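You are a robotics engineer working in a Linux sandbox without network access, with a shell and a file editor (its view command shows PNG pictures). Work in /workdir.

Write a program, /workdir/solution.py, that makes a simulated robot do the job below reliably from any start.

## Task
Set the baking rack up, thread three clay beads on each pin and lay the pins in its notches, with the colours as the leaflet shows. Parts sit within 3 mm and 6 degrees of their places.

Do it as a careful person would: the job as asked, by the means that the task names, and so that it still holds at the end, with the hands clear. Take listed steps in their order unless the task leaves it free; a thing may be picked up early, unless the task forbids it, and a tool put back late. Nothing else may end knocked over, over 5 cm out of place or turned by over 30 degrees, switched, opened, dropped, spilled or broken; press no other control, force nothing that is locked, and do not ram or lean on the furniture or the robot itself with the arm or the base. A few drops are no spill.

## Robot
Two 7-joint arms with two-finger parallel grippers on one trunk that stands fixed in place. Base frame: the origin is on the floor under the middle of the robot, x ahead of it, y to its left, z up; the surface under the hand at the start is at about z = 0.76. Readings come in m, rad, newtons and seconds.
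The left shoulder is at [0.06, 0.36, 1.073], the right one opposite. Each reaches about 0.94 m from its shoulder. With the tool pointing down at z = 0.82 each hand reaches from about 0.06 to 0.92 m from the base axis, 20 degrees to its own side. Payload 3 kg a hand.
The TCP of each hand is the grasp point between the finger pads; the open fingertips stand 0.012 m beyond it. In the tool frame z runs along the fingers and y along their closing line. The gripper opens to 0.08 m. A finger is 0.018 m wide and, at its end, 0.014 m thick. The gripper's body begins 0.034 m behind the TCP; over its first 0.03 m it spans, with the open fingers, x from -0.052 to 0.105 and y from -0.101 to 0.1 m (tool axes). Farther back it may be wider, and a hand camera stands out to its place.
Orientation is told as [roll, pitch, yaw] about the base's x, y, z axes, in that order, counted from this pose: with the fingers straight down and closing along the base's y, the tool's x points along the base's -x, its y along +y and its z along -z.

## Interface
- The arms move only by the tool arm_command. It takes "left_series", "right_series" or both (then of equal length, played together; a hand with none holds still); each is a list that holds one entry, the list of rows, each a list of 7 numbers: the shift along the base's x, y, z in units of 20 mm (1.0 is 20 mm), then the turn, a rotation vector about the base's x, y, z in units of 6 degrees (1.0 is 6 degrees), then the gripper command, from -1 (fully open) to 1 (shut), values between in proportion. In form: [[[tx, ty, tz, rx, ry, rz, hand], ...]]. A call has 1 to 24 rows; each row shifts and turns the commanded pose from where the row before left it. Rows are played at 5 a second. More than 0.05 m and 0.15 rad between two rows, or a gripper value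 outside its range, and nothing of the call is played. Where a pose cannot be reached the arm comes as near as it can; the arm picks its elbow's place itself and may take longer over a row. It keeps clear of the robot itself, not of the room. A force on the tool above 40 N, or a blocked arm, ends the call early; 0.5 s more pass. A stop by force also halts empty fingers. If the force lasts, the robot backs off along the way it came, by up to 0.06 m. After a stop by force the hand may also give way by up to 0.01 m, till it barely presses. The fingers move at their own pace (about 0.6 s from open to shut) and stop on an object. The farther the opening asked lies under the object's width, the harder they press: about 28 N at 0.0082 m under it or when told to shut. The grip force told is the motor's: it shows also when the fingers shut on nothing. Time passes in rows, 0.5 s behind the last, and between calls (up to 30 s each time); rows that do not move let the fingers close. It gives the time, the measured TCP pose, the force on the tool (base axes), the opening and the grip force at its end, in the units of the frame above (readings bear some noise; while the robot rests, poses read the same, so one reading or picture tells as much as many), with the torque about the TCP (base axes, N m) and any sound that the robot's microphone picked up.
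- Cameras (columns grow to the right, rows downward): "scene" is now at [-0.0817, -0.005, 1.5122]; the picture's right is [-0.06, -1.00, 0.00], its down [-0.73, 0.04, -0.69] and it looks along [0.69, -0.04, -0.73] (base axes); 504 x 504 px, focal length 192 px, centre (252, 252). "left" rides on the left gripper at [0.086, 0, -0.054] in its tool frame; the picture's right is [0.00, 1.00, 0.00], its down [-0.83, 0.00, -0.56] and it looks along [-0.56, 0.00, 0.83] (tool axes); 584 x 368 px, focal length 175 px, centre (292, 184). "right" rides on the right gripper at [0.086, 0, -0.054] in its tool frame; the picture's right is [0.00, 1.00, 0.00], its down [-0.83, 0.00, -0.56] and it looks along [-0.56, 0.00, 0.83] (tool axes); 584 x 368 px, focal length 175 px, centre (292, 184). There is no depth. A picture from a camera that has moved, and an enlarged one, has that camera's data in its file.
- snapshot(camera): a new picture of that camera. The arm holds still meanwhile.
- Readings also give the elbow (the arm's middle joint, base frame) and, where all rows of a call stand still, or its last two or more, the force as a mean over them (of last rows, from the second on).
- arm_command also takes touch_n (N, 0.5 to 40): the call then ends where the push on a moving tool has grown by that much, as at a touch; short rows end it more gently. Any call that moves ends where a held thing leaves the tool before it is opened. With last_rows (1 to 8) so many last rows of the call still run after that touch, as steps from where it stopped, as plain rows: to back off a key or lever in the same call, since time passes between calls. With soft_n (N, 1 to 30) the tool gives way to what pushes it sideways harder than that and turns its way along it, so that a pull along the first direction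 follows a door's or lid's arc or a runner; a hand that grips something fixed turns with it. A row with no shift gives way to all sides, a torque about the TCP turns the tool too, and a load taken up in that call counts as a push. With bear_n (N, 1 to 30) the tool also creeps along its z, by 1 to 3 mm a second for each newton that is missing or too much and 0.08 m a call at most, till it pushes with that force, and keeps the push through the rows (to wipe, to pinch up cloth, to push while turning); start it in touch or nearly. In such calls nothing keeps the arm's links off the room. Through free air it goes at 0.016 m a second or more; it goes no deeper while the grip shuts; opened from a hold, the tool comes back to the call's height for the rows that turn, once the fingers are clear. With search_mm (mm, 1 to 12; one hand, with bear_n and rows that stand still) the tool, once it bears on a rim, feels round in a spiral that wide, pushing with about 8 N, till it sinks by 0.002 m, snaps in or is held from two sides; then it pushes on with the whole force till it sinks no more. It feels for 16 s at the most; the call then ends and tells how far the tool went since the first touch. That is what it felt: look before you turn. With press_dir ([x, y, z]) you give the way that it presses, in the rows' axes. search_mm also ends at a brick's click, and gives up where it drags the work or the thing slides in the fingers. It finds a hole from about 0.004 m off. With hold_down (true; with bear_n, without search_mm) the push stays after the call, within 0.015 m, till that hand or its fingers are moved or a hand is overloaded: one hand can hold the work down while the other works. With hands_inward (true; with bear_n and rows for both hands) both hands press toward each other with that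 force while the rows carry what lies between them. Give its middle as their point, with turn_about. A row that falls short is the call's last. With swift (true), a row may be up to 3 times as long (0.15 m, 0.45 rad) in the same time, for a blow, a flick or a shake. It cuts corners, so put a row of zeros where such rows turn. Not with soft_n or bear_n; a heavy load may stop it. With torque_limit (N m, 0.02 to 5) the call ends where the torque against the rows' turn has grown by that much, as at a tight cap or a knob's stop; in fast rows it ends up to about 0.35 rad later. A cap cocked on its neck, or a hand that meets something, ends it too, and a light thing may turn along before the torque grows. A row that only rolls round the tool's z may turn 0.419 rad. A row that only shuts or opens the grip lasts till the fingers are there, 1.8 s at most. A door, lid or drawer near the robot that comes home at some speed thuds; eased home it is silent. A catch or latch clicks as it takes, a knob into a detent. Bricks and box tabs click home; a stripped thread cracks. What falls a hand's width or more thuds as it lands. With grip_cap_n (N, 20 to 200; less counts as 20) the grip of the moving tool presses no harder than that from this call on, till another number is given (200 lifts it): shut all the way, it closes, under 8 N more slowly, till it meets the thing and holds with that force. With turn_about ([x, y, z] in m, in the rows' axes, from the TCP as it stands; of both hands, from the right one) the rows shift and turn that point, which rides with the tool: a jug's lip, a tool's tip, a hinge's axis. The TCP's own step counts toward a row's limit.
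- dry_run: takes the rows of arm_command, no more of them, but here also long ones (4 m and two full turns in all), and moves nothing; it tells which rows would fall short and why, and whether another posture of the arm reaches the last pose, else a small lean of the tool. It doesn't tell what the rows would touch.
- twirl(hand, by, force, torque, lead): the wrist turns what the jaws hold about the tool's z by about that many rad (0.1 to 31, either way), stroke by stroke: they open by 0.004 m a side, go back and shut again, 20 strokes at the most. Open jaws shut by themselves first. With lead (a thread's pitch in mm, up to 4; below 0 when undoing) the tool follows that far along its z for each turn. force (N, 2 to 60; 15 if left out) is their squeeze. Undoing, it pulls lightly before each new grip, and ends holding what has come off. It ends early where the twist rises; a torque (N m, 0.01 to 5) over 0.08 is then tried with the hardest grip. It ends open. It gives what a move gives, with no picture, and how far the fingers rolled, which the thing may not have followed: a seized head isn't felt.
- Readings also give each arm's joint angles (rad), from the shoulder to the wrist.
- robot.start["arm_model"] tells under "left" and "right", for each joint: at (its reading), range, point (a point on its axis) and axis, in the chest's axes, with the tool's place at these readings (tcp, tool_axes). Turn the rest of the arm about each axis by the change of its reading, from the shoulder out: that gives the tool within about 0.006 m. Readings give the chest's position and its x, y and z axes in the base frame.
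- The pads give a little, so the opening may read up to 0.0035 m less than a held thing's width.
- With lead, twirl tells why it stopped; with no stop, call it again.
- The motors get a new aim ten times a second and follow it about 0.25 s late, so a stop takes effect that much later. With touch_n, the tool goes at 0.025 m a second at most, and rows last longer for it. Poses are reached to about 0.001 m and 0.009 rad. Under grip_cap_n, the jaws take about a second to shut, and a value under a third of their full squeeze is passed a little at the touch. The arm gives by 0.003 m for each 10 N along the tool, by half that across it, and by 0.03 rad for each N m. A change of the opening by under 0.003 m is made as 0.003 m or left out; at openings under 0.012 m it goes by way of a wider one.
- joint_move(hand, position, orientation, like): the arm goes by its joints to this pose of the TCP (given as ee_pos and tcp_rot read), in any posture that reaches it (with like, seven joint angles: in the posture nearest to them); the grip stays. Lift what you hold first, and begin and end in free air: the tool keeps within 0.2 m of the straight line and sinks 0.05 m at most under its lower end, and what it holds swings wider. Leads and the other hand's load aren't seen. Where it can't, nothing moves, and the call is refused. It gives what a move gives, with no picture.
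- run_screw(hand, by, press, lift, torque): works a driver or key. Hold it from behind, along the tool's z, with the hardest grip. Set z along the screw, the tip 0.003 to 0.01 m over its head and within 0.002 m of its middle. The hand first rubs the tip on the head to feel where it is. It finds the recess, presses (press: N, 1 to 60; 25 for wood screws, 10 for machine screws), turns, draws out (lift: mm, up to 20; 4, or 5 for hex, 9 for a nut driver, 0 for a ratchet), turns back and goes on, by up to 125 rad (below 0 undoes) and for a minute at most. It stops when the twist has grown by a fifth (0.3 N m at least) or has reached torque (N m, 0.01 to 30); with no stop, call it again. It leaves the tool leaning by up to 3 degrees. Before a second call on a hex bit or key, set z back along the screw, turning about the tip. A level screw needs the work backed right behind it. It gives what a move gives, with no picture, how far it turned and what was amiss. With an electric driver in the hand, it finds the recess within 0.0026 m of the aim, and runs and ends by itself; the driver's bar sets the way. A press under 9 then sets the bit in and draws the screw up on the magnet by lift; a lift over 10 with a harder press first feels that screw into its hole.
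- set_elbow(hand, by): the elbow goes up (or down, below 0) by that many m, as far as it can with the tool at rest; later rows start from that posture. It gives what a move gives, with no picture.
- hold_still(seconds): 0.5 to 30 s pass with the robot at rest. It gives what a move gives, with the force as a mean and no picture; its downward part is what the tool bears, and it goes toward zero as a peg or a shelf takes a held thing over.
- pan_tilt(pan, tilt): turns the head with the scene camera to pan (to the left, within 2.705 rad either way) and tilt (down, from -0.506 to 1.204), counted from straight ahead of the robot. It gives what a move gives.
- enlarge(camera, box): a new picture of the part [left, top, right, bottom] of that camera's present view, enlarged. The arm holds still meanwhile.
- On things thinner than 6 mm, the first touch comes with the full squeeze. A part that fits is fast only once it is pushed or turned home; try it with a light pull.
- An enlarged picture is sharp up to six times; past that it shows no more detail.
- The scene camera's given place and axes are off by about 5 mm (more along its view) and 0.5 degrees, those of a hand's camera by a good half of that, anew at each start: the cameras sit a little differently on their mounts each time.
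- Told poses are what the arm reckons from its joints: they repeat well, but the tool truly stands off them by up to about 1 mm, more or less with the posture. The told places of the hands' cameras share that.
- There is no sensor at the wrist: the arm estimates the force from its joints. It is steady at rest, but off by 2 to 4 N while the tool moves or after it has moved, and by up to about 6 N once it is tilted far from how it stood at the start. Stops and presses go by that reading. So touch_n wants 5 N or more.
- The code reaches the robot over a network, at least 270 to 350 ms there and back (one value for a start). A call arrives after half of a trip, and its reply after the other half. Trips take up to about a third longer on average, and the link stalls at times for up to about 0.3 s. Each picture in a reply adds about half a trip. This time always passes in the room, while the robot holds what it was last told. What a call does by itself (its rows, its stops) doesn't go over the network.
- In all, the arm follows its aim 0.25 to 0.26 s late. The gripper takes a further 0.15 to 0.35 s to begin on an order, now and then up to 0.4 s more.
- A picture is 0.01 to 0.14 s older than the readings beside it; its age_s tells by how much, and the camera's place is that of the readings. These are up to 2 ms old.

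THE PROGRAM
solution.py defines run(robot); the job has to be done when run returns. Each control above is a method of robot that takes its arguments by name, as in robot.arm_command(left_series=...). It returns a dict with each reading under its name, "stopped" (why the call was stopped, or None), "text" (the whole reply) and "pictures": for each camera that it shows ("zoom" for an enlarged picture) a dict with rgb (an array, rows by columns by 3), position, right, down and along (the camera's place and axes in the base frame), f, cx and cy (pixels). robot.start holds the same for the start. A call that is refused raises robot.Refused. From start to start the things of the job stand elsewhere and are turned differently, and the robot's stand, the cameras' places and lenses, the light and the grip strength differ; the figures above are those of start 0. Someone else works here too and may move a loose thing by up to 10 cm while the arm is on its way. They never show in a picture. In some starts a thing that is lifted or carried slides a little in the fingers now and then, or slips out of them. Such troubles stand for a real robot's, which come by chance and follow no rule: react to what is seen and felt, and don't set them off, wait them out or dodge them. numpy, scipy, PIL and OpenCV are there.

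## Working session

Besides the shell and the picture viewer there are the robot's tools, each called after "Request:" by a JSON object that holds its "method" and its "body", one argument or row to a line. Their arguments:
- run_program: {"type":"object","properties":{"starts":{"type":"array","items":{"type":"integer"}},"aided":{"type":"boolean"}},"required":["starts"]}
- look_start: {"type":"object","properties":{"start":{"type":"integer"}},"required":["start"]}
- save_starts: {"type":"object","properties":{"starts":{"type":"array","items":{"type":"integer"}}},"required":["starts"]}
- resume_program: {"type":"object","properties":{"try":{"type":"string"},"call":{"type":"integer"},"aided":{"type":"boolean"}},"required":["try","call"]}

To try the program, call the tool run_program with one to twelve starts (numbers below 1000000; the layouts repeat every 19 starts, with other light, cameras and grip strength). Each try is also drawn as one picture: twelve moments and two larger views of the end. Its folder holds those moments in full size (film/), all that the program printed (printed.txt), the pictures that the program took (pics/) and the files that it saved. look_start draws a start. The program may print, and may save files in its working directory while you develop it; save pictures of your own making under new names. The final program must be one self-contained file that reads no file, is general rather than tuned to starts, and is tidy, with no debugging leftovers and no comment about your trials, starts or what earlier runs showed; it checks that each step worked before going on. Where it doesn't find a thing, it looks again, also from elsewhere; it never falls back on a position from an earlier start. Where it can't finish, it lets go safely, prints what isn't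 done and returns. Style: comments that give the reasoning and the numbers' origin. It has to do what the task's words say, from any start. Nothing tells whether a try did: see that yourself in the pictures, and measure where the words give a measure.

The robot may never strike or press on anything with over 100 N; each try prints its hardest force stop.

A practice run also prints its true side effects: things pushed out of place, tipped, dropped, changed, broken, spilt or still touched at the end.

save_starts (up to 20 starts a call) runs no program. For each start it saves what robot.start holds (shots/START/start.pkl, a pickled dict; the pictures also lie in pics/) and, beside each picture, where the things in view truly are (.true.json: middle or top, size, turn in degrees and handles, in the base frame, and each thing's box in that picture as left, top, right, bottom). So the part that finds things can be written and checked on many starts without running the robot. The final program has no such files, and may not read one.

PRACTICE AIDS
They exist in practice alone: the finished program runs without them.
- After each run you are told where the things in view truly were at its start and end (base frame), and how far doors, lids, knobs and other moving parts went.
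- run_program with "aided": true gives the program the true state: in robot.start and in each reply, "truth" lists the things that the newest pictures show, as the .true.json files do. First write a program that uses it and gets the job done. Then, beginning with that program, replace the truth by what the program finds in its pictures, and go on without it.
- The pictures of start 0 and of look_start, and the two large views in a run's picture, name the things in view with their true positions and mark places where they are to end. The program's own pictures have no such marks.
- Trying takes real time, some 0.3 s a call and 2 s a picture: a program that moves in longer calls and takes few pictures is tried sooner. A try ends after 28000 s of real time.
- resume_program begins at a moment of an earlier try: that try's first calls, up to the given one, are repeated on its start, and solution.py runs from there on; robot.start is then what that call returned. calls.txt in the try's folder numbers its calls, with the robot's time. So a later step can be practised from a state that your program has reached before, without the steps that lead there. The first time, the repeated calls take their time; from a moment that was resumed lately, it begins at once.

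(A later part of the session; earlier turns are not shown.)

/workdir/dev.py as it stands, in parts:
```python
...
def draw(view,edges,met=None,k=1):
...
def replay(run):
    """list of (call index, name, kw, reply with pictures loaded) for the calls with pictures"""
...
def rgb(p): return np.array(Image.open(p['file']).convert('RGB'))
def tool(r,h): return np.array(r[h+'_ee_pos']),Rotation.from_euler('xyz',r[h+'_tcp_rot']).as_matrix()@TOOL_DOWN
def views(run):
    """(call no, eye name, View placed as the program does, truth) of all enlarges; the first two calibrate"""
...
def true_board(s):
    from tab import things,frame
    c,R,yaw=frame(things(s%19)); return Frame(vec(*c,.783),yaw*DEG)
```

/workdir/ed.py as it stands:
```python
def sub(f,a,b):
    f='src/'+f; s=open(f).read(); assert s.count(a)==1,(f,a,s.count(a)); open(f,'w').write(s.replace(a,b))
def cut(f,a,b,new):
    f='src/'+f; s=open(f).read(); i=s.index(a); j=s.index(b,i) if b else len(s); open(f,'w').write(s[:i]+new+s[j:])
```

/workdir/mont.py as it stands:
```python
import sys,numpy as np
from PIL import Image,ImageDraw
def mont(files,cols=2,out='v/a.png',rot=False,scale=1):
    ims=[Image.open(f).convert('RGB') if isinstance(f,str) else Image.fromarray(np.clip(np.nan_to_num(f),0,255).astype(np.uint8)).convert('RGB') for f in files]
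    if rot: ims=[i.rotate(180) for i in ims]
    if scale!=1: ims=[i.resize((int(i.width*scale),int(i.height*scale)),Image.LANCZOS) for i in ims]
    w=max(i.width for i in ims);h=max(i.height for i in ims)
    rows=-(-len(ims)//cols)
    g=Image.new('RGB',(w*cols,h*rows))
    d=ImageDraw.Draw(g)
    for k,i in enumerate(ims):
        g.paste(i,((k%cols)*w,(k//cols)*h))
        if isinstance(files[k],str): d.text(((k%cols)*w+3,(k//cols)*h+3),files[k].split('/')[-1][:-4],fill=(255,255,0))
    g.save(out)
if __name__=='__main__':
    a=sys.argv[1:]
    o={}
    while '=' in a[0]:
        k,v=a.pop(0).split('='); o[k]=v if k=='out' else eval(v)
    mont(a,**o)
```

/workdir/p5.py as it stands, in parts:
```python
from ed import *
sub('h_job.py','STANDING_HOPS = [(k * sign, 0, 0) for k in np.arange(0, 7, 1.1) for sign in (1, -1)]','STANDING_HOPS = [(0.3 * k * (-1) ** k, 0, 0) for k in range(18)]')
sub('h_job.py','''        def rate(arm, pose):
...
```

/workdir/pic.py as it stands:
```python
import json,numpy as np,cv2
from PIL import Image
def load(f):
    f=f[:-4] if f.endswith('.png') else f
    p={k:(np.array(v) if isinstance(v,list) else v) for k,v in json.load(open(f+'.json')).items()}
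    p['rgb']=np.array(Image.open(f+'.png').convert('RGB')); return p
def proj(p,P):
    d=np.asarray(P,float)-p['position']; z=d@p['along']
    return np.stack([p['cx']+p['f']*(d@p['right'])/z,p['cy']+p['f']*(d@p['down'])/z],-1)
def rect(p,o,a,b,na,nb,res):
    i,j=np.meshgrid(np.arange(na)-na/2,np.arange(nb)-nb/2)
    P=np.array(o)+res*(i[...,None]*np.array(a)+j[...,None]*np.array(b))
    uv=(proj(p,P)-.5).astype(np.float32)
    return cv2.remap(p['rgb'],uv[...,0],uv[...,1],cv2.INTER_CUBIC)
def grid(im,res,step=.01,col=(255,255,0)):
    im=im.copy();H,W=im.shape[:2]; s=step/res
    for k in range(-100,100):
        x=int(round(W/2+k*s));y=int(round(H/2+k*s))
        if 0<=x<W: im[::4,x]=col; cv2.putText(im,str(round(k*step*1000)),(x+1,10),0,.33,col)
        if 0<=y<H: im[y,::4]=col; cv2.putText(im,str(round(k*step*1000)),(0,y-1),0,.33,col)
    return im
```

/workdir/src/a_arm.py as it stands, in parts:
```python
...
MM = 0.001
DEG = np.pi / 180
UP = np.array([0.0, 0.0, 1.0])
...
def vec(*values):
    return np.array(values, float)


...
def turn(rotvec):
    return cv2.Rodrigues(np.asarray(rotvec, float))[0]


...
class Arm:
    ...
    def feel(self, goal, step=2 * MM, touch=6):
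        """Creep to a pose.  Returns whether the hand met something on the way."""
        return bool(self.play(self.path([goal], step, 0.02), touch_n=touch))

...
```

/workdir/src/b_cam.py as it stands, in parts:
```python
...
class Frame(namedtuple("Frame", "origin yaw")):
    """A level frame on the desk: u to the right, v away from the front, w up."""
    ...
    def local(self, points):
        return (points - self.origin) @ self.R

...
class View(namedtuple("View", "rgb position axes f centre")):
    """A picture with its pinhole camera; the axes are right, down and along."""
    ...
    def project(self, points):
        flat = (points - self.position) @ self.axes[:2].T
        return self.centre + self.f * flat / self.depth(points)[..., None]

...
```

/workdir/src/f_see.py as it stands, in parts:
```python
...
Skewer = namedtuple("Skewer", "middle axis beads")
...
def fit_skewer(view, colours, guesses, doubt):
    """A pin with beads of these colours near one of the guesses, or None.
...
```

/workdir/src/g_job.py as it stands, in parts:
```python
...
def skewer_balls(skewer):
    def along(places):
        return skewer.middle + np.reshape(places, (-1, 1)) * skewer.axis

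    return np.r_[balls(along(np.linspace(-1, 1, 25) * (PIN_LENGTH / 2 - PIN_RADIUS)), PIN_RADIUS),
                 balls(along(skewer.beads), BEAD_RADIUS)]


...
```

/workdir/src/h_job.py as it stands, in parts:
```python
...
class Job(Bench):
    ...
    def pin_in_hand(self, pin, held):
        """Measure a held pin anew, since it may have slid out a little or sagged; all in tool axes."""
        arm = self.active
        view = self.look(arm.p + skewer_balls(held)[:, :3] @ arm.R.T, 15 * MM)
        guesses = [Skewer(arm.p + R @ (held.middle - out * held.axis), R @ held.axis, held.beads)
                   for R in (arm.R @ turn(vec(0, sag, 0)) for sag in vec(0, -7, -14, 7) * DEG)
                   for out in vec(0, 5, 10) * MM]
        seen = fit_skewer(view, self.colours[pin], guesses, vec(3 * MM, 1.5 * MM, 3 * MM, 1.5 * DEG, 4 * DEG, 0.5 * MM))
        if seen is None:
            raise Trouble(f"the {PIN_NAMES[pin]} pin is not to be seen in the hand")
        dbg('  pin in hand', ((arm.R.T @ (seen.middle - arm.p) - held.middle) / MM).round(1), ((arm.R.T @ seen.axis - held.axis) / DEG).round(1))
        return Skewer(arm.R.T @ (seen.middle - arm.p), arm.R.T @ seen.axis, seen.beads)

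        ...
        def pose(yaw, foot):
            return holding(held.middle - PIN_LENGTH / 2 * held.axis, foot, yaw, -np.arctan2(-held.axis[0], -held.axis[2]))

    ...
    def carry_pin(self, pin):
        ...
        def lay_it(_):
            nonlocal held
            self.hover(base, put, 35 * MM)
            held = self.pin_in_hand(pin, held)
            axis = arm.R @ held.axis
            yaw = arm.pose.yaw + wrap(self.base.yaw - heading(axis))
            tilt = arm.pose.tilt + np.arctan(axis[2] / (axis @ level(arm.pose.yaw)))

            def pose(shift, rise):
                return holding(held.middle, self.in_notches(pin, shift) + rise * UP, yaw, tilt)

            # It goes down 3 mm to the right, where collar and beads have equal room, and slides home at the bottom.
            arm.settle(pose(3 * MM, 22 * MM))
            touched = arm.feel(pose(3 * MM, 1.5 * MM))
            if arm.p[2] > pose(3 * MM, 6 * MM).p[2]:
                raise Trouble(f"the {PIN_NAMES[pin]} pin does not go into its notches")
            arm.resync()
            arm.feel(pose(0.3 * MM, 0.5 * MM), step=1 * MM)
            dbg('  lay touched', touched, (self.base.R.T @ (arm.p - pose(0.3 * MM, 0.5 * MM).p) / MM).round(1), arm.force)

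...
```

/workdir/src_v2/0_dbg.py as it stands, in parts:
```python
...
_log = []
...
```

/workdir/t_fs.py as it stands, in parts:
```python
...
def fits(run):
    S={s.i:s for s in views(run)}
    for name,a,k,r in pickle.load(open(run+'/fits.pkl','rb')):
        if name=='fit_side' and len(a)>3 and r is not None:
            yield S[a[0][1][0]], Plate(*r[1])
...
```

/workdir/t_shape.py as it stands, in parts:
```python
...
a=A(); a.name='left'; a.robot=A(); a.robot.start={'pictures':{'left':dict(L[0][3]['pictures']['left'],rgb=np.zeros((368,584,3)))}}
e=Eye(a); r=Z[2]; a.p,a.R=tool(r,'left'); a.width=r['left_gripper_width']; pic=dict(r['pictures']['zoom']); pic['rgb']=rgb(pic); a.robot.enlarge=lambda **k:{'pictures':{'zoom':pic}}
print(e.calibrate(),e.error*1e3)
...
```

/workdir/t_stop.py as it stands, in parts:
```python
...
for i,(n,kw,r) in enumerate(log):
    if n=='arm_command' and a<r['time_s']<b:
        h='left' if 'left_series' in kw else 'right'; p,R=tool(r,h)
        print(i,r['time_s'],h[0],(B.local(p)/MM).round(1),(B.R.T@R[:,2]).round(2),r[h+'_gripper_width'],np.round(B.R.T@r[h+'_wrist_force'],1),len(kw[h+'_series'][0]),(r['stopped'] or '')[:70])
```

```bash
cd /workdir && ls runs/032_start74 && cat rec.py && cat lg.sh && grep -n -A60 "^pin 1" runs/032_start74/dbg.txt | cut -c1-230 | head -90
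```

```text
calls.txt
dbg.txt
film
film.png
fits.pkl
log.pkl
pics
printed.txt
solution.py

import pickle as _pk, traceback as _tb
_job=run
class _Rec:
    def __init__(s,r):
        s._r=r; s.start=r.start; s.Refused=r.Refused; s.log=[]; s._add('start',{},r.start)
    def _add(s,name,kw,rep):
        o={k:v for k,v in rep.items() if k!='pictures'}
        o['pictures']={c:{k:v for k,v in p.items() if k!='rgb'} for c,p in rep.get('pictures',{}).items()}
        s.log.append((name,kw,o))
    def __getattr__(s,n):
        def f(**kw):
            rep=getattr(s._r,n)(**kw); s._add(n,kw,rep)
            if rep.get('stopped') and 'as was asked' not in rep['stopped']: dbg('STOP call',len(s.log)-1,rep['stopped'][:90])
            return rep
        return f
def run(robot):
    r=_Rec(robot)
    try: _job(r)
    except Exception: dbg(_tb.format_exc()); print(_tb.format_exc()[-300:])
    finally: _pk.dump(r.log,open('log.pkl','wb')); _pk.dump(_fits,open('fits.pkl','wb')); open('dbg.txt','w').write('\n'.join(_log)+'\n')
_fits=[]; _vi={}
def _key(v): return (v.position.tobytes(),v.f,v.centre.tobytes())
_look=Eye.look
def _look2(s,*a,**k):
    v=_look(s,*a,**k); _vi[_key(v)]=(len(s.arm.robot.log)-1,s.grey); return v
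Eye.look=_look2
def _enc(a):
    if isinstance(a,View): return ('V',_vi.get(_key(a)),tuple(a[1:]))
    if isinstance(a,(Plate,Skewer,Frame)): return (type(a).__name__,tuple(a))
    if isinstance(a,list): return [_enc(x) for x in a]
    return a
def _wrap(f):
    def g(*a,**k):
        r=f(*a,**k); _fits.append((f.__name__,[_enc(x) for x in a],k,_enc(r))); return r
    return g
fit_bead,fit_skewer,fit_side,fit_base,fit_board,fit_standing_pin=map(_wrap,(fit_bead,fit_skewer,fit_side,fit_base,fit_board,fit_standing_pin))
#!/bin/sh
# lg.sh RUN N starts...
r=$1; n=$2; shift 2
for s in "$@"; do echo "== $s"; grep -v -E "bead fit|pin fit|side fit|base fit|untwist|  in hand|thread tilt|  dry|shape|board fit|leaflet|  base |  miss|skewer fit" runs/${r}_start$s/dbg.txt | cut -c1-190 | head -$n; done
128:pin 1 left -45
129-  untwist left [-1.3 -0.7 -0.   2.5 -0.   1.4  0. ]
130-   base fit [0.96 0.38 0.47]
131-  base [1.  1.3 0.6] 0.1
132-   skewer fit [5.6 2.4 2.  3.6 4.4 3.6 3.2 3.5 3.2 5.6 1.9 2.1] [-0.4  0.6  1.4 15.6 35.5 -0.1 -0.1  0.1  0. ] [0.6 0.8 0.8 0.2 0.6 0.9 0.5 0.2 0.2 0.2 0.4]
133-TROUBLE the middle pin is not to be seen in the hand 791.0 [0.058 0.    0.062]
134-   base fit [0.96 0.39 0.53]
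135-  base [1.  1.4 0.6] 0.0
136-   skewer fit [5.8 2.4 2.1 3.8 4.2 3.6 3.2 3.7 3.6 5.6 1.6 1.6] [-0.5  0.5  1.3 11.3 29.3  0.1 -0.1  0.1  0.1] [0.6 0.8 0.9 0.2 0.6 1.  0.5 0.1 0.2 0.4 0.4]
137-TROUBLE the middle pin is not to be seen in the hand 797.5 [0.059 0.002 0.062]
138-   base fit [0.96 0.41 0.58]
139-  base [0.8 1.1 0.7] 0.1
140-   skewer fit [5.8 2.3 1.9 3.9 4.3 3.5 3.1 3.5 3.7 5.4 1.7 1.7] [-0.4  0.6  1.5 13.8 35.7 -0.1 -0.1  0.1  0. ] [0.6 0.8 0.9 0.2 0.6 1.  0.5 0.2 0.2 0.4 0.4]
141-TROUBLE the middle pin is not to be seen in the hand 804.1 [0.059 0.002 0.062]
142-   skewer fit [9.4 3.  3.4 8.3 6.3 3.8 3.5 3.6 3.4 4.4 2.9 2.8] [ -0.9  -2.6   0.3 -30.4 -26.1   1.    0.1   0.    0.2] [1.  0.7 1.  0.8 0.6 1.  0.9 0.6 1.  0.8 1. ]
143-  pin in hand [-1.1 -1.   2.3] [-1.4  1.   1.5]
144-  stand [ 0.1 -0.4 17.3]
145-  stand [ 2.6 -0.3 17.9]
146-  stand [ 1.8  1.8 17.7]
147-  stand [-1.3  2.4 17.7]
148-  stand [-2.4  0.3 18. ]
149-  stand [-0.7 -2.4 -0.1]
150-  untwist left [-1.9 -0.8  0.4  2.5  0.3  1.4 -0.3]
151-   base fit [0.56 1.   0.42]
152-  base [ 0.1 -0.5 -0.5] 0.4
153-   skewer fit [0.7 0.5 0.5 0.5 1.1 0.7 0.5 0.7 0.4] [ 2.4 -1.1 -0.2 14.2  4.7  0.6  0.   0.   0.1] [0.  0.  0.3 0.  0.  0.  0.2 0.1 0.  0.  0.5]
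154-  untwist right [-1.2 -0.7 -0.1  2.5 -0.   1.4  0. ]
155-   base fit [0.92 0.96 0.55]
156-  base [ 0.3 -0.5  0. ] 0.3
157-   skewer fit [0.5 0.4 0.4 0.8 0.8 0.7 0.7 0.7 0.6] [ 2.5  0.1  0.1 -1.3 -4.7  0.8  0.  -0.   0.2] [0.  0.  0.3 0.  0.  0.  0.2 0.  0.  0.  0.2]
158-   base fit [0.9  0.96 0.61]
159-  base [ 0.1 -0.2  0.5] 0.3
160-   pin fit [-0.7 -1.2 -0.8 -0.4 -0.4] [0.96 1.   1.   0.33]
161:pin 1 right -46
162-  untwist right [-1.1 -0.7 -0.1  2.5 -0.1  1.4  0.1]
163-   base fit [0.96 0.54 0.6 ]
164-  base [0.4 0.3 0.2] 0.1
165-   skewer fit [9.3 4.  3.2 4.7 4.  3.9 2.5 3.7 2.8 9.1 2.4 2.3] [ 0.2 -0.3  0.7 -5.9 26.6  0.2 -0.2  0.1  0.2] [1.  1.  1.  0.8 0.8 1.  0.6 0.6 0.9 0.6 1. ]
166-  pin in hand [-0.6  0.3  0.3] [-1.1  0.3  1.1]
167-  lay touched False [-0.2  0.   0.1] [-0.2  1.4 -1.7]
168-  untwist right [-1.4 -0.7  0.1  2.5  0.1  1.4 -0.1]
169-   base fit [0.56 0.98 0.51]
170-  base [-0.  -0.5 -0.5] 0.4
171-   skewer fit [9.4 9.5 3.6 8.2 2.9 3.3 2.5 7.7 7.9] [ 0.2 -1.1  1.2  1.7  5.2 -2.5 -0.4 -0.3  0.1] [1.  0.5 1.  1.  0.8 1.  0.8 0.8 0.9 1.  0.6]
172-  laid 1 [ 0.2  1.1 -1.2] [-0.1 -0.3] [-1.3 -2.2 -2.8]
173-  untwist right [-1.2 -0.7 -0.1  2.5 -0.   1.4  0. ]
174-   bead fit [1.7] [0.72 1.  ]
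175-  slide 0 2.2 right [-0.4 -0.2  0.4]
176-  slid False [ 2.  -0.2 -0.1] [-0.8  2.3  0.8]
177-   base fit [0.56 0.96 0.58]
178-  base [-0.  -0.6 -0.4] 0.4
179-   skewer fit [9.2 8.8 8.6 7.5 3.  3.1 2.3 7.3 7.2] [ 0.6 -0.7  1.  -1.3 15.   2.1 -0.   0.1  0.5] [1.  0.7 1.  1.  0.9 0.7 0.7 0.8 0.9 0.9 0.6]
180-  laid 1 [ 0.6  0.7 -1. ] [ 0.1 -0.9] [ 0.7 -0.2 -0.8]
181-   base fit [0.9  0.96 0.58]
182-  base [-0.3  0.2  0.4] 0.3
183-  untwist right [-1.  -0.8 -0.2  2.5 -0.2  1.4  0.2]
184-  miss 3.3 0.3
185-  untwist left [-1.2 -0.7 -0.1  2.5 -0.   1.4  0. ]
186-   pin fit [-0.4 -1.7  0.1 -0.2 -0.8] [1.   0.33 1.   0.92]
187-pin 2 left -55
188-  untwist left [-1.3 -0.7 -0.   2.5 -0.   1.4  0. ]
189-  miss 10.0 1.6
190-  miss 7.7 1.6
191-  miss 5.5 1.6
192-TROUBLE the left hand does not reach its pose 1074.5 [-0.139 -0.088  0.115]
193-  untwist left [-0.7 -0.8 -0.5  2.5 -0.3  1.4  0.3]
194-   base fit [0.85 0.98 0.51]
195-  base [-0.3  1.4  1. ] 0.1
196-   pin fit [ 0.2 -0.6  0.3  0.2 -0.8] [0.88 0.42 0.96 0.92]
197-pin 2 left -55
198-   base fit [0.92 0.75 0.39]
199-  base [-0.4  1.2  0.3] 0.1
200-   skewer fit [9.1 3.9 3.2 8.6 4.  3.6 3.4 3.2 3.7 9.2 2.2 2.7] [  0.1   0.2   7.8  -3.8 -95.4   0.2  -0.1  -0.1   0.2] [1.  1.  1.  0.9 1.  1.  0.1 0.6 1.  0.6 1. ]
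201-  pin in hand [-0.1 -0.2  1. ] [-0.9  0.2  1.3]
202-  lay touched False [ 0.  -0.2  0.3] [-1.4 -0.5 -1.6]
203-   base fit [0.71 0.96 0.48]
204-  base [-0.2  0.7  0.1] 0.2
205-   skewer fit [9.4 9.1 4.8 8.2 3.5 3.8 3.2 7.7 7.5] [ 0.7 -0.6  0.3 -5.5  7.8  0.1 -0.1 -0.   0.1] [1.  1.  1.  0.7 0.9 0.9 0.9 0.8 1.  0.6 0.6]
206-  laid 2 [ 0.7  0.6 -0.3] [ 0.3 -0.4] [-1.2 -2.2 -3. ]
207-  untwist left [-2.9  1.5  2.4  2.4 -0.9  2.1  1. ]
208-   bead fit [1.6] [0.61 1.  ]
209-  slide 0 2.5 left [ 0.2 -0.4  0.2]
210-  slid False [ 2.1 -0.6  0.2] [-1.1 -1.3  0.2]
211-   base fit [0.54 0.95 0.45]
212-  base [ 0.3  0.8 -0. ] 0.1
213-   skewer fit [9.2 9.2 9.2 8.1 8.  2.9 2.9 7.7 7.8] [ 0.4 -0.7  1.  -3.8  1.9  2.7 -0.2  0.3  0.5] [1.  1.  1.  0.5 1.  0.9 0.9 0.9 0.9 1.  0.1]
214-  laid 2 [ 0.4  0.7 -1. ] [ 0.2 -0.1] [ 0.9  0.4 -0.4]
215-   base fit [0.83 0.88 0.56]
216-  base [0.3 1.2 0.5] -0.0
217-   skewer fit [9.7 9.7 9.6 8.2 2.3 3.1 3.2 5.1 7.9] [-0.1 -0.2  1.4 -2.3  3.9  3.1 -0.1  0.3  0.5] [1.  1.  1.  1.  0.9 1.  0.8 0.8 0.8 1.  0.4]
```

```bash
cd /workdir && cat dev.py t_truth.py; cat runs/032_start78/printed.txt | head -20; ls runs/032_start78/film | head -20
```

```text
import json,glob,pickle,time,sys,os
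from PIL import Image
for f in sorted(glob.glob('/workdir/src/[0a-y]_*.py')): exec(compile(open(f).read(),f,'exec'))
from mont import mont
from pic import load
np.set_printoptions(suppress=True,linewidth=170)
def V(f): return View.of(load(f))
def draw(view,edges,met=None,k=1):
    im=cv2.resize(np.clip(view.rgb,0,255).astype(np.uint8),None,fx=k,fy=k,interpolation=cv2.INTER_CUBIC)
    for i,e in enumerate(edges):
        px=e.pixels if hasattr(e,'pixels') else e
        for j,p in enumerate(px):
            c=(0,255,0) if met is None or met[i][j] else (255,0,255)
            x,y=np.floor(p*k).astype(int)
            if 0<=x<im.shape[1] and 0<=y<im.shape[0]: im[y:y+1+(k>1),x:x+1+(k>1)]=c
    return im
def replay(run):
    """list of (call index, name, kw, reply with pictures loaded) for the calls with pictures"""
    f=glob.glob(run+'/**/log.pkl',recursive=True)[0]; log=pickle.load(open(f,'rb'))
    files=sorted(glob.glob(run+'/pics/*.json')); files=[x for x in files if not x.endswith('true.json') and '/000_' not in x]
    files.sort(key=lambda x:int(os.path.basename(x).split('_')[0]))
    k=0; out=[]; rd={}
    for i,(n,kw,r) in enumerate(log):
        rd.update(r); r=dict(rd); 
        if i==0:
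            for c,p in r['pictures'].items(): p['file']=run+'/pics/000_'+c+'.png'
        else:
            for c,p in r['pictures'].items():
                p['file']=files[k][:-5]+'.png'; k+=1
        out.append((i,n,kw,r))
    assert k==len(files),(k,len(files))
    return out
def rgb(p): return np.array(Image.open(p['file']).convert('RGB'))
def tool(r,h): return np.array(r[h+'_ee_pos']),Rotation.from_euler('xyz',r[h+'_tcp_rot']).as_matrix()@TOOL_DOWN
def views(run):
    """(call no, eye name, View placed as the program does, truth) of all enlarges; the first two calibrate"""
    L=replay(run); st=L[0][3]; out=[]
    class A: pass
    eyes={}
    for i,n,kw,r in L:
        if n!='enlarge' or kw['camera']=='scene': continue
        h=kw['camera']; pic=dict(r['pictures']['zoom']); pic['rgb']=rgb(pic)
        if h not in eyes or not eyes[h].ok:
            a=A(); a.name=h; a.robot=A(); a.robot.start={'pictures':{h:dict(st['pictures'][h],rgb=np.zeros((368,584,3)))}}
            eyes[h]=e=Eye(a); a.p,a.R=tool(r,h); a.width=r[h+'_gripper_width']
            a.robot.enlarge=lambda **k:{'pictures':{'zoom':pic}}; e.ok=e.calibrate()
        e=eyes[h]; e.arm.p,e.arm.R=tool(r,h)
        v=e.placed(View.of(pic)); out.append(namedtuple('Shot','i hand view truth p R width file told')(i,h,v,r.get('truth',[]),e.arm.p,e.arm.R,r[h+'_gripper_width'],pic['file'],pic['position']))
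    return out
def true_board(s):
    from tab import things,frame
    c,R,yaw=frame(things(s%19)); return Frame(vec(*c,.783),yaw*DEG)
import sys,pickle,numpy as np
run,name,a,b=sys.argv[1],sys.argv[2],float(sys.argv[3]),float(sys.argv[4])
log=pickle.load(open(run+'/log.pkl','rb')); last=None
for i,(n,kw,r) in enumerate(log):
    if 'time_s' in r and a<r['time_s']<b:
        k=[(t['centre'],t['tilt']) for t in r.get('truth',[]) if name in t['name']]
        print(i,r['time_s'],n[:7],k if k!=last else '', (r.get('stopped') or '')[:60]); last=k
The rack is set up and all three pins lie in it.
00_0s.png
01_39s.png
02_81s.png
03_122s.png
04_171s.png
05_239s.png
06_302s.png
07_421s.png
08_581s.png
09_717s.png
10_842s.png
11_976s.png
```

```bash
cd /workdir && python3 - <<'E'
from dev import *
run='runs/032_start74'
L=replay(run)
B=true_board(74)
for i,n,kw,r in L:
    if 1052<r['time_s']<1082:
        p,R=tool(r,'left')
        print(i,r['time_s'],n,{k:(len(v[0]) if 'series' in k else v) for k,v in kw.items() if k in('left_series','touch_n')},(B.local(p)/MM).round(1),np.round(r['left_wrist_force'],1),np.round(r['left_joint angles'],2),round(r['left_gripper_width'],4),(r.get('stopped') or '')[:50] if n=='arm_command' else '', r['text'][:150].replace('\n',' ') if n=='arm_command' and 1066<r['time_s']<1075 else '')
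S=views(run)
ims=[s for s in S if 788<L[s.i][3]['time_s']<793]
print([(s.i,s.file) for s in ims])
mont([Image.open(s.file) for s in ims])
E
```

```text
608 1057.1 arm_command {'left_series': 24} [ -72.4 -887.5  371.6] [-1.5 -0.2 -1.3] [-1.26 -0.74 -0.04  2.52 -0.03  1.36  0.03] 0.0179  
609 1058.1 joint_move {} [ -72.5 -887.5  369.8] [-1.4 -0.2 -1.3] [-1.26 -0.74 -0.04  2.53 -0.03  1.35  0.03] 0.0179  
610 1058.1 dry_run {'left_series': 23} [ -72.5 -887.5  369.8] [-1.4 -0.2 -1.3] [-1.26 -0.74 -0.04  2.53 -0.03  1.35  0.03] 0.0179  
611 1065.2 arm_command {'left_series': 24} [-139.   -89.6  145. ] [-1.4  0.9 -1.2] [-2.82 -0.71  2.86  1.85 -0.94 -0.57  0.76] 0.0179  
612 1066.6 arm_command {'left_series': 2} [-140.   -89.4  145.4] [-2.6  1.4 -0.6] [-2.8  -0.71  2.84  1.85 -0.92 -0.58  0.74] 0.0179  time_s: 1066.6 left_ee_pos: [0.7573, 0.1624, 0.9284] left_tcp_rot: [0.005, -0.954, -0.526] left_wrist_force: [-2.6, 1.4, -0.6] left_wrist_torque: [0.1
613 1068.6 arm_command {'left_series': 2} [-139.2  -89.7  145.4] [-2.7  1.2 -0.6] [-2.8  -0.71  2.84  1.86 -0.91 -0.58  0.74] 0.0179  time_s: 1068.6 left_ee_pos: [0.7565, 0.162, 0.9284] left_tcp_rot: [0.005, -0.954, -0.526] left_wrist_force: [-2.7, 1.2, -0.6] left_wrist_torque: [0.15
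614 1071.0 arm_command {'left_series': 9, 'touch_n': 8} [-138.6  -88.9  135. ] [-2.9  0.6  0.6] [-2.8  -0.73  2.84  1.85 -0.91 -0.58  0.74] 0.0179  time_s: 1071.0 left_ee_pos: [0.7566, 0.161, 0.918] left_tcp_rot: [0.007, -0.942, -0.529] left_wrist_force: [-2.9, 0.6, 0.6] left_wrist_torque: [0.11, 
615 1072.4 arm_command {'left_series': 4} [-139.5  -89.3  119.6] [-1.5  2.3  1. ] [-2.81 -0.76  2.86  1.84 -0.88 -0.57  0.71] 0.0179  time_s: 1072.4 left_ee_pos: [0.757, 0.1619, 0.9026] left_tcp_rot: [0.011, -0.93, -0.529] left_wrist_force: [-1.5, 2.3, 1.0] left_wrist_torque: [0.08, 
616 1073.4 arm_command {'left_series': 2} [-139.4  -89.2  117.3] [-1.3  2.5  1.5] [-2.81 -0.76  2.85  1.84 -0.88 -0.58  0.71] 0.0179  time_s: 1073.4 left_ee_pos: [0.757, 0.1618, 0.9003] left_tcp_rot: [0.011, -0.93, -0.529] left_wrist_force: [-1.3, 2.5, 1.5] left_wrist_torque: [0.05, 
617 1074.5 arm_command {'left_series': 2} [-139.3  -88.7  115.1] [-2.   2.   1.2] [-2.8  -0.77  2.85  1.84 -0.87 -0.58  0.71] 0.0179  time_s: 1074.5 left_ee_pos: [0.7573, 0.1614, 0.8981] left_tcp_rot: [0.011, -0.93, -0.529] left_wrist_force: [-2.0, 2.0, 1.2] left_wrist_torque: [0.07,
618 1075.7 arm_command {'left_series': 2} [-139.   -88.6  115.1] [-1.6  2.4  0.6] [-2.81 -0.76  2.86  1.84 -0.88 -0.57  0.72] 0.0179  
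619 1077.3 arm_command {'left_series': 4} [-139.5  -88.3  155. ] [-1.9  2.  -0.6] [-2.73 -0.71  2.74  1.81 -1.06 -0.56  0.94] 0.0179  
620 1077.3 dry_run {'left_series': 23} [-139.5  -88.3  155. ] [-1.9  2.  -0.6] [-2.73 -0.71  2.74  1.81 -1.06 -0.56  0.94] 0.0179  
[(469, 'runs/032_start74/pics/520_zoom.png'), (470, 'runs/032_start74/pics/521_zoom.png')]
```

View /workdir/v/a.png

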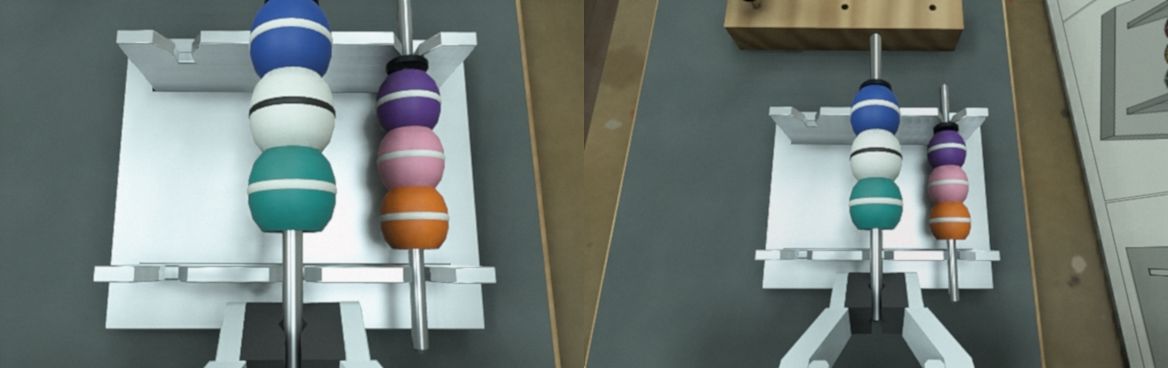

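```bash
cd /workdir && cat > fitlib.py <<'E'
from dev import *
import dev
def fits_of(run,name=None):
    L=replay(run); F=pickle.load(open(run+'/fits.pkl','rb'))
    T={'Plate':Plate,'Skewer':Skewer,'Frame':Frame}
    def dec(a):
        if isinstance(a,tuple) and a and isinstance(a[0],str):
            if a[0]=='V':
                if a[1] is None: return None
                i,grey=a[1]; return View(np.float32(rgb(L[i][3]['pictures']['zoom']))/grey,*a[2])
            if a[0] in T: return T[a[0]](*a[1])
        if isinstance(a,list): return [dec(x) for x in a]
        return a
    def call(a):
        v=a[0][-1] if isinstance(a[0],list) else a[0]
        return v[1][0] if v[1] else None
    for n,a,k,r in F:
        if name in (None,n): yield n,call(a),(lambda a=a:[dec(x) for x in a]),k,dec(r),L
E
python3 - <<'E'
from fitlib import *
for n,i,args,k,r,L in fits_of('runs/032_start74','fit_skewer'):
    if r is None and i<480:
        view,colours,guesses,doubt=args()
        t=[t for t in L[i][3]['truth'] if 'pin' in t['name']]
        print(i,[(x['centre'],x.get('tilt'),x.get('turn')) for x in t], guesses[0].middle, guesses[0].axis)
        dev._log.clear()
        g=guesses[0]
        for s in (-2,-1,0,1,2):
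            ax=turn(UP*s*DEG)@g.axis; tip=g.middle+g.axis*0.057
            res=fit_skewer(view,colours,[Skewer(tip-ax*0.057,ax,g.beads)],doubt)
            print(s,dev._log[-1], res and (res.middle.round(4),res.axis.round(3)))
        break
im=draw(view,[view.project(skewer_balls(g)[:,:3])],k=2)
Image.fromarray(im).save('v/a.png')
E
```

```text
470 [([0.757, 0.163, 0.835], 0, None), ([0.72, 0.002, 0.845], 90, None), ([0.749, -0.028, 0.809], 90, None)] [0.72099836 0.00001683 0.84561646] [-0.71393346 -0.70019687  0.0048334 ]
   skewer fit [4.6] [ 0.1  2.1  1.  -3.8 16.9 -0.1 -0.1  0.1 -0. ] [0.4 0.8 0.8 0.1 0.1 1.  0.2 0.3 0.4 0.2 0.2]
-2    skewer fit [4.6] [ 0.1  2.1  1.  -3.8 16.9 -0.1 -0.1  0.1 -0. ] [0.4 0.8 0.8 0.1 0.1 1.  0.2 0.3 0.4 0.2 0.2] None
   skewer fit [5.6] [-0.4  1.6  1.5 -2.5 34.2 -0.  -0.1  0.1  0. ] [0.6 0.8 0.9 0.2 0.6 1.  0.5 0.2 0.2 0.2 0.2]
-1    skewer fit [5.6] [-0.4  1.6  1.5 -2.5 34.2 -0.  -0.1  0.1  0. ] [0.6 0.8 0.9 0.2 0.6 1.  0.5 0.2 0.2 0.2 0.2] None
   skewer fit [5.6] [-0.4  0.6  1.4 15.6 35.5 -0.1 -0.1  0.1  0. ] [0.6 0.8 0.8 0.2 0.6 0.9 0.5 0.2 0.2 0.2 0.4]
0    skewer fit [5.6] [-0.4  0.6  1.4 15.6 35.5 -0.1 -0.1  0.1  0. ] [0.6 0.8 0.8 0.2 0.6 0.9 0.5 0.2 0.2 0.2 0.4] None
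   skewer fit [8.8] [-0.5 -0.1  1.5  4.4 35.2  0.  -0.1  0.1  0.1] [1.  0.7 1.  0.7 0.9 1.  0.4 0.6 1.  0.5 1. ]
1    skewer fit [8.8] [-0.5 -0.1  1.5  4.4 35.2  0.  -0.1  0.1  0.1] [1.  0.7 1.  0.7 0.9 1.  0.4 0.6 1.  0.5 1. ] (array([0.7207, 0.001 , 0.8441]), array([-0.704, -0.709, -0.03 ]))
   skewer fit [8.1] [-0.7 -1.   1.5 15.1 23.5  0.3 -0.2  0.1  0.2] [1.  0.8 1.  0.8 0.8 1.  0.1 0.6 0.5 0.5 1. ]
2    skewer fit [8.1] [-0.7 -1.   1.5 15.1 23.5  0.3 -0.2  0.1  0.2] [1.  0.8 1.  0.8 0.8 1.  0.1 0.6 0.5 0.5 1. ] (array([0.7208, 0.0012, 0.8441]), array([-0.7  , -0.714, -0.019]))
```

```bash
cd /workdir && cat > t_end.py <<'E'
from dev import *
import dev
dev._quiet=True
for run in sorted(glob.glob('runs/%s_start*'%sys.argv[1])):
    s=int(run.split('start')[1]); log=pickle.load(open(run+'/log.pkl','rb'))
    T=[r['truth'] for n,k,r in log if r.get('truth') and sum('pin' in t['name'] for t in r['truth'])==3 and sum('clay bead' in t['name'] for t in r['truth'])==9][-1]
    B0=[t for n,k,r in log for t in r.get('truth',[]) if 'rack base' in t['name']]
    b=B0[-1]; key=[k for k in b if 'turn' in k or 'yaw' in k][0]
    B=Frame(vec(*B0[0]['centre'][:2],.783),B0[0][key]*DEG)
    out={}
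    for t in T:
        p=B.local(np.array(t['centre']))/MM
        if 'side' in t['name']: g=[(u,0,14) for u in(-38.5,38.5)];n='side'
        elif 'bead pin' in t['name']: g=[(0,v,26.5) for v in(-40,0,40)];n='pin'
        elif 'clay bead' in t['name']: g=[(u,v,26) for v in(-40,0,40) for u in(-21,0,21)];n='bead'
        else: continue
        d=p-np.array(g); d=d[np.linalg.norm(d,axis=1).argmin()]; out.setdefault(n,[]).append(d)
    print(s,'base moved',(np.array(b['centre'])-B0[0]['centre']).round(4)*1000,b[key]-B0[0][key],' '.join(f"{n} {np.linalg.norm(d,axis=1).max():.1f} {np.array(d)[np.linalg.norm(d,axis=1).argmax()].round(1)}" for n,d in out.items()))
E
python3 t_end.py 032; python3 -c "
import json,glob
print(json.load(open(glob.glob('shots/1/pics/*scene*.true.json')[0])))" | cut -c1-900
```

```text
67 base moved [0. 0. 0.] 0.0 side 0.5 [0.5 0.  0. ] pin 1.1 [ 1.  -0.  -0.5] bead 1.0 [-1. -0.  0.]
68 base moved [0. 0. 0.] 0.0 side 1.4 [-0.3 -1.4  0. ] pin 1.5 [ 1.4 -0.  -0.5] bead 2.2 [ 1.9 -1.1  0. ]
69 base moved [0. 0. 0.] 0.0 side 0.8 [ 0.4 -0.7  0. ] pin 2.1 [ 1.4 -1.4 -0.5] bead 1.9 [ 1.2 -1.4  0. ]
70 base moved [0. 0. 0.] 0.0 side 1.1 [-1.1  0.   0. ] pin 0.9 [ 0.7 -0.3 -0.5] bead 1.3 [1.2 0.4 0. ]
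71 base moved [0. 0. 0.] 0.0 side 0.8 [-0.4  0.7  0. ] pin 1.4 [-0.7  1.1 -0.5] bead 1.9 [-1.9  0.3  0. ]
72 base moved [0. 0. 0.] 0.0 side 0.5 [0.5 0.  0. ] pin 1.1 [ 1.  -0.  -0.5] bead 1.0 [-0. -1.  0.]
73 base moved [0. 0. 0.] 0.0 side 0.8 [-0.4  0.7  0. ] pin 1.8 [ 1.4  1.  -0.5] bead 1.6 [-1.2  1.   0. ]
74 base moved [0. 0. 0.] 0.0 side 0.8 [-0.4  0.7  0. ] pin 0.9 [ 0.7 -0.3 -0.5] bead 1.3 [-1.2  0.4  0. ]
75 base moved [0. 0. 0.] 0.0 side 0.8 [ 0.4 -0.7  0. ] pin 1.6 [ 1.4 -0.4 -0.5] bead 2.0 [ 1.9 -0.7  0. ]
76 base moved [-1.  0.  0.] 0.0 side 1.2 [ 1.  -0.7  0. ] pin 1.9 [ 0.7 -1.7 -0.5] bead 1.6 [ 1.2 -1.   0. ]
77 base moved [0. 0. 0.] 0.0 side 0.5 [0.5 0.  0. ] pin 1.1 [ 1.  -0.  -0.5] bead 2.2 [2. 1. 0.]
78 base moved [0. 0. 0.] 0.0 side 0.5 [ 0.5 -0.   0. ] pin 2.1 [ 2.  -0.  -0.5] bead 2.0 [2. 0. 0.]
{'time_s': 0.0, 'things': [{'name': 'notched rack side', 'centre': [0.635, 0.265, 0.797], 'size': [0.005, 0.12, 0.048], 'yaw': -90.0, 'tilt': 0, 'foot_top_z': [0.773, 0.821], 'box': [205, 206, 214, 234]}, {'name': 'notched rack side', 'centre': [0.635, 0.225, 0.797], 'size': [0.005, 0.12, 0.048], 'yaw': -90.0, 'tilt': 0, 'foot_top_z': [0.773, 0.821], 'box': [215, 207, 224, 235]}, {'name': 'bead pin', 'centre': [0.57, 0.15, 0.835], 'size': [0.015, 0.015, 0.125], 'yaw': -90.0, 'tilt': 0, 'foot_top_z': [0.773, 0.898], 'box': [234, 215, 238, 237]}, {'name': 'clay bead', 'centre': [0.448, -0.086, 0.77], 'size': [0.022, 0.022, 0.02], 'yaw': 68.0, 'tilt': 90, 'foot_top_z': [0.756, 0.785], 'box': [295, 268, 302, 275]}, {'name': 'clay bead', 'centre': [0.583, -0.247, 0.779], 'size': [0.022, 0.022, 0.02], 'yaw': -13.0, 'tilt': 0, 'foot_top_z': [0.769, 0.789], 'box': [340, 241, 346, 248]}, {'name':
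```

```bash
cd /workdir && for s in 68 69 75 77 78; do echo == $s; grep -E "^pin|laid|slide|slid |lay touched" runs/032_start$s/dbg.txt | cut -c1-110; done
```

```text
== 68
pin 0 left -46
  lay touched False [ 0.6 -0.  -0.1] [ 5.3 -0.3 -1.6]
  laid 0 [ 0.4  0.7 -1.5] [ 0.8 -0.2] [-1.  -1.8 -2.4]
  slide 0 1.9 left [-1.2 -0.2  0.4]
  slid False [ 2.5 -0.6 -0.3] [ 0.9 -0.5 -0.1]
  laid 0 [ 0.6  0.7 -1.4] [ 0.6 -0.2] [1.4 0.8 0.1]
pin 1 left -55
  lay touched False [0.2 0.1 0. ] [ 1.5 -1.1 -0.1]
  laid 1 [ 1.   0.3 -1.3] [-0.3 -0.2] [-0.6 -1.2 -2.1]
  slide 0 1.8 left [0.4 0.6 0.2]
  slid False [ 1.9  0.1 -0.2] [ 1.6 -1.  -0.9]
  laid 1 [ 1.2  0.6 -0.7] [-0.2 -0.1] [2.  1.2 0.2]
pin 2 left -56
  lay touched False [ 0.5 -0.7  0.4] [ 2.5 -2.6 -0.1]
  laid 2 [ 0.3 -0.6 -1.1] [-0.3  0.1] [-1.  -1.8 -2.5]
  slide 0 1.9 left [0.6 0.4 0.6]
  slid False [ 2.  -0.   0.1] [ 0.8  0.2 -0.5]
  laid 2 [-0.  -0.9 -1.1] [-0.2  0. ] [ 0.3 -0.5 -1.3]
  laid 0 [ 0.8  0.3 -1.6] [-0.  -0.4] [1.5 0.9 0.1]
  laid 1 [ 1.   1.2 -1.4] [-0.2 -0.3] [1.9 1.3 0.3]
== 69
pin 0 left -45
  lay touched False [-0.4  0.3 -0.4] [ 0.9  0.1 -1.2]
  laid 0 [-0.4  1.1 -1. ] [-0.3 -0.2] [-1.9 -2.7 -3.5]
  slide 0 2.5 left [ 0.8 -0.6  0.3]
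  slid False [ 2.9 -0.4  0.6] [0.1 1.4 0.2]
  laid 0 [-0.5  0.7 -1. ] [-0.2 -0. ] [ 0.7  0.  -0.7]
pin 1 left -45
  lay touched False [ 0.7 -0.2  0. ] [ 1.7  2.5 -0.6]
  laid 1 [ 1.   0.4 -1. ] [-0.  -0.1] [-0.5 -1.2 -2. ]
  slide 0 1.7 left [ 0.6 -0.8  0.4]
  slid False [ 1.3 -0.1  0.2] [ 0.9  0.5 -0.1]
  laid 1 [ 1.   0.5 -1. ] [-0.3 -0. ] [ 1.1  0.4 -0.3]
pin 2 left -55
  lay touched False [ 0.5 -0.  -0.1] [ 1.1  0.8 -0.4]
  laid 2 [ 0.7  0.5 -0.9] [ 0.5 -0.1] [-0.7 -1.5 -2.2]
  slide 0 1.8 left [-1.1 -0.7  0.3]
  slid False [ 1.4 -0.4  0.1] [ 0.   0.9 -0.6]
  laid 2 [ 0.7  0.5 -0.8] [ 0.4 -0. ] [ 0.6 -0.1 -0.8]
  laid 0 [-0.4  0.5 -1.2] [0.3 0. ] [ 0.9  0.2 -0.6]
  laid 1 [ 1.1  0.  -1. ] [ 0.4 -0.2] [ 1.1  0.6 -0.3]
== 75
pin 0 left -45
  lay touched False [0.1 0.1 0.3] [ 0.1  0.8 -0.7]
  laid 0 [ 1.1  0.  -1.2] [-0.4 -0.1] [-0.3 -1.2 -1.9]
  slide 0 1.7 left [-0.9 -1.   0.8]
  slid False [ 1.4 -0.1  0.1] [ 0.1 -1.1 -0.1]
  laid 0 [ 1.1 -0.1 -1. ] [-0.3 -0.1] [ 1.2  0.5 -0.3]
pin 1 left -45
  lay touched False [-0.1  0.4 -0. ] [-0.8 -0.7  0. ]
  laid 1 [ 0.3  1.1 -1.1] [ 0.3 -0.1] [-1.2 -1.8 -2.6]
  slide 0 2.0 left [-0.6 -1.   0.8]
  slid False [ 3.3  0.4 -0.1] [ 0.9 -0.8  0.2]
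  laid 1 [ 0.4  1.  -1. ] [ 0.5 -0.1] [2.  1.6 0.7]
pin 2 left -45
  lay touched False [ 1.4 -0.3  0.3] [1.6 0.9 0.7]
  laid 2 [ 1.5  0.4 -0.9] [-0.2 -0.1] [ 0.1 -0.7 -1.4]
  slide 1 1.8 left [1.3 0.8 0.5]
  slid False [ 1.6 -0.1 -0.2] [0.5 0.2 0. ]
  laid 2 [ 0.8  0.3 -0.7] [ 0.  -0.1] [-0.6  0.5  0. ]
  laid 0 [ 1.1  0.4 -1. ] [-0.2 -0.2] [ 1.1  0.4 -0.4]
  laid 1 [ 0.4  1.3 -1.1] [ 0.3 -0.3] [1.8 1.4 0.6]
== 77
pin 0 right -44
  lay touched False [-0.1 -0.4 -0.1] [ 1.4 -1.8 -1.2]
  laid 0 [ 0.1 -0.2 -0.9] [ 0.2 -0. ] [-1.3 -2.1 -2.8]
  slide 0 2.1 right [-0.6 -1.2  0.8]
  slid False [ 2.2 -0.   0. ] [-1.1 -1.3 -0.5]
  laid 0 [ 0.4 -0.3 -1. ] [ 0.4 -0.4] [ 0.6  0.  -0.7]
pin 1 right -44
  lay touched False [0.1 0.1 0. ] [ 0.4 -2.3 -0.2]
  laid 1 [ 0.6  0.7 -1.1] [ 0.3 -0. ] [-0.7 -1.6 -2.3]
  slide 0 1.9 right [-0.9 -0.6  0.4]
  slid False [ 1.9 -0.1  0.4] [-0.5 -1.3 -0.1]
  laid 1 [ 0.7 -0.5 -1. ] [-0. -0.] [ 1.3  0.6 -0.1]
pin 2 right -55
  lay touched False [0.  0.2 0. ] [ 0.6 -1.2 -0.3]
  laid 2 [ 0.1  0.9 -1. ] [-0.2 -0.5] [-1.6 -2.4 -3.1]
  slide 0 2.4 right [ 0.1 -1.   0.5]
  slid False [ 2.2 -0.   0.1] [-0.2 -0.1 -0.6]
  laid 2 [ 0.1  1.  -1.1] [-0.  -0.4] [ 0.3 -0.3 -1.1]
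  laid 0 [ 0.5  0.6 -1. ] [-0.6 -0.1] [ 0.9  0.3 -0.5]
  laid 1 [ 0.9  1.  -1.2] [-0.  -0.1] [1.6 1.  0.2]
== 78
pin 0 left -45
  lay touched False [ 0.8 -0.6 -0.3] [ 1.9 -1.6  1.3]
  laid 0 [ 0.9  0.2 -0.9] [ 0.2 -0.1] [-0.5 -1.3 -2. ]
  slide 0 1.7 left [ 0.7 -0.3  0.3]
  slid False [1.9 0.8 0. ] [-0.5 -0.1 -1. ]
  laid 0 [ 0.7 -1.  -0.8] [-0.1  0.1] [ 1.2  0.4 -0.4]
pin 1 left -46
  lay touched False [ 0.7 -0.2 -0.4] [ 1.9 -2.8  2.4]
  laid 1 [ 1.1  0.4 -1. ] [ 0.1 -0.1] [-0.3 -1.2 -1.8]
  slide 0 1.7 left [ 1.3 -0.5  0.6]
  slid False [ 1.5 -0.5  0.2] [ 0.9 -0.7  0.7]
  laid 1 [ 1.2  0.4 -1. ] [ 0. -0.] [ 1.2  0.7 -0. ]
pin 2 left -45
  lay touched False [ 0.4 -0.4 -0.1] [ 1.1 -1.8  0.8]
  laid 2 [ 0.6 -0.5 -0.7] [0.2 0. ] [-0.7 -1.6 -2.3]
  slide 0 1.8 left [0.8 0.9 0.6]
  slid False [0.9 0.3 0.3] [ 1.3 -0.5 -0.8]
  laid 2 [ 0.6 -0.7 -0.7] [ 0.3 -0.1] [ 0.2 -0.5 -1.4]
  laid 0 [ 0.7 -1.  -1. ] [0.2 0.1] [ 1.2  0.4 -0.4]
  laid 1 [ 1.2 -0.9 -0.7] [-0.1  0.1] [ 1.1  0.5 -0.2]
```

```bash
cd /workdir && python3 - <<'E'
from ed import *
sub('h_job.py','''        guesses = [Skewer(arm.p + R @ (held.middle - out * held.axis), R @ held.axis, held.beads)
                   for R in (arm.R @ turn(vec(0, sag, 0)) for sag in vec(0, -7, -14, 7) * DEG)
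                   for out in vec(0, 5, 10) * MM]''','''        sideways = np.cross(held.axis, vec(0, 1, 0))
        turns = (arm.R @ turn(vec(0, sag, 0)) @ turn(swing * sideways)
                 for sag in vec(0, -7, -14, 7) * DEG for swing in vec(0, 1.5, -1.5) * DEG)
        guesses = [Skewer(arm.p + R @ (held.middle - out * held.axis), R @ held.axis, held.beads)
                   for R in turns for out in vec(0, 5, 10) * MM]''')
sub('h_job.py','''arm.feel(pose(0.3 * MM, 0.5 * MM), step=1 * MM)''','''arm.feel(pose(-0.2 * MM, 0.5 * MM), step=1 * MM)''')
E
cat x_drop.py t_up.py t_fs.py; ls -d runs/02[6-9]* runs/03[01]*; grep -l "fingers are empty\|left the tool" runs/02[3-5]*/dbg.txt runs/01*/printed.txt runs/02[0-5]*/printed.txt
```

```text
def run(robot):
    job = Job(robot)
    rng = np.random.default_rng(int(abs(robot.start['pictures']['scene']['position'][0])*1e6))
    for step in job.calibrate, job.find_kit, job.read_colours, job.survey:
        job.insist(step)
    hover = job.hover
    note = job.note
    def quiet(t):
        dbg("TROUBLE", t, job.active.readings["time_s"])
        job.room.mishaps.append(job.heading_for); quiet.n = quiet.n + 1 if "no hand" in str(t) else 0
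        if quiet.n > 1 or job.active.readings["time_s"] > 1500: raise SystemError("stuck")
    job.note = quiet; quiet.n = 0
    def drop(base, pose, rise):
        job.hover = hover
        arm = job.active
        poses = arm.path(job.room.route(arm, pose.moved(rise * UP), job.load), 40 * MM) + [pose.moved(rise * UP)] * 2
        k = rng.integers(1, len(poses) - 2)
        rows = np.array(arm.rows(poses[:k + 3])[arm.name + '_series'][0]); rows[k:, 6] = 0.5
        arm.readings.update(robot.arm_command(**{arm.name + '_series': [rows[:24].tolist()]}))
        arm.opening = 20 * MM; arm.resync()
        arm.move(arm.pose.moved(40 * MM * UP))
        dbg('DROP', k, len(poses), 'call', len(robot.log))
        arm.grip(0.0)
    def truth():
        dbg('TRUTH', [((job.board.local(np.array(t['centre'])) / MM).round().tolist(), t['tilt']) for t in job.active.readings['truth'] if 'side' in t['name']])
    for side in range(2):
        job.hover = drop
        try: job.insist(job.mount_side, side)
        except (Trouble, SystemError) as t:
            print('FAILED', side, t); break
        finally: truth()
        print('mounted', side, job.active.readings['time_s'])
    job.insist(job.withdraw)
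from dev import *
import dev; dev._quiet=True
ims=[]
for run,c,lo in (('runs/030_start25',(128,21,10),285),('runs/030_start1',(-241,-21,24),90)):
    B=true_board(int(run.split('start')[1])); c=B.at(vec(*c)*MM); n=0
    for s in views(run):
        if s.i>lo and s.view.shows(c[None],40)[0] and s.view.f/s.view.depth(c)<1500 and n<6:
            x,y=s.view.project(c).astype(int); im=np.pad(s.view.rgb,((150,150),(150,150),(0,0)))[y+50:y+250,x+30:x+270]; ims.append(im); n+=1
            print(run,s.i,(B.local(s.view.position)/MM).round(),round(s.view.f/s.view.depth(c)))
mont(ims,cols=4,scale=1.3)
from dev import *
import dev; dev._quiet=True
def fits(run):
    S={s.i:s for s in views(run)}
    for name,a,k,r in pickle.load(open(run+'/fits.pkl','rb')):
        if name=='fit_side' and len(a)>3 and r is not None:
            yield S[a[0][1][0]], Plate(*r[1])
if __name__=='__main__':
    ims=[]
    for run,n in (('runs/028_start10',2),('runs/028_start1',4)):
        B=true_board(int(run.split('start')[1]))
        for s,pl in list(fits(run))[:n]:
            pts=pl.centre+plate_edges(pl,s.view.position,SIDE_OUTLINE)[0]@pl.R.T
            print(run,s.i,(B.local(pl.centre)/MM).round(),(B.local(s.view.position)/MM).round())
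            ims.append(draw(s.view,[s.view.project(pts)]))
    mont(ims,cols=2)
runs/026_start1
runs/027_start1
runs/027_start10
runs/027_start12
runs/027_start2
runs/027_start3
runs/027_start4
runs/027_start6
runs/027_start7
runs/027_start8
runs/027_start9
runs/028_start0
runs/028_start1
runs/028_start10
runs/028_start2
runs/028_start3
runs/028_start7
runs/029_start0
runs/029_start1
runs/029_start10
runs/029_start7
runs/030_start1
runs/030_start21
runs/030_start23
runs/030_start25
runs/030_start27
runs/030_start28
runs/031_start28
runs/023_start5/dbg.txt
runs/025_start63/dbg.txt
runs/018_start1/printed.txt
runs/023_start5/printed.txt
runs/025_start63/printed.txt
```

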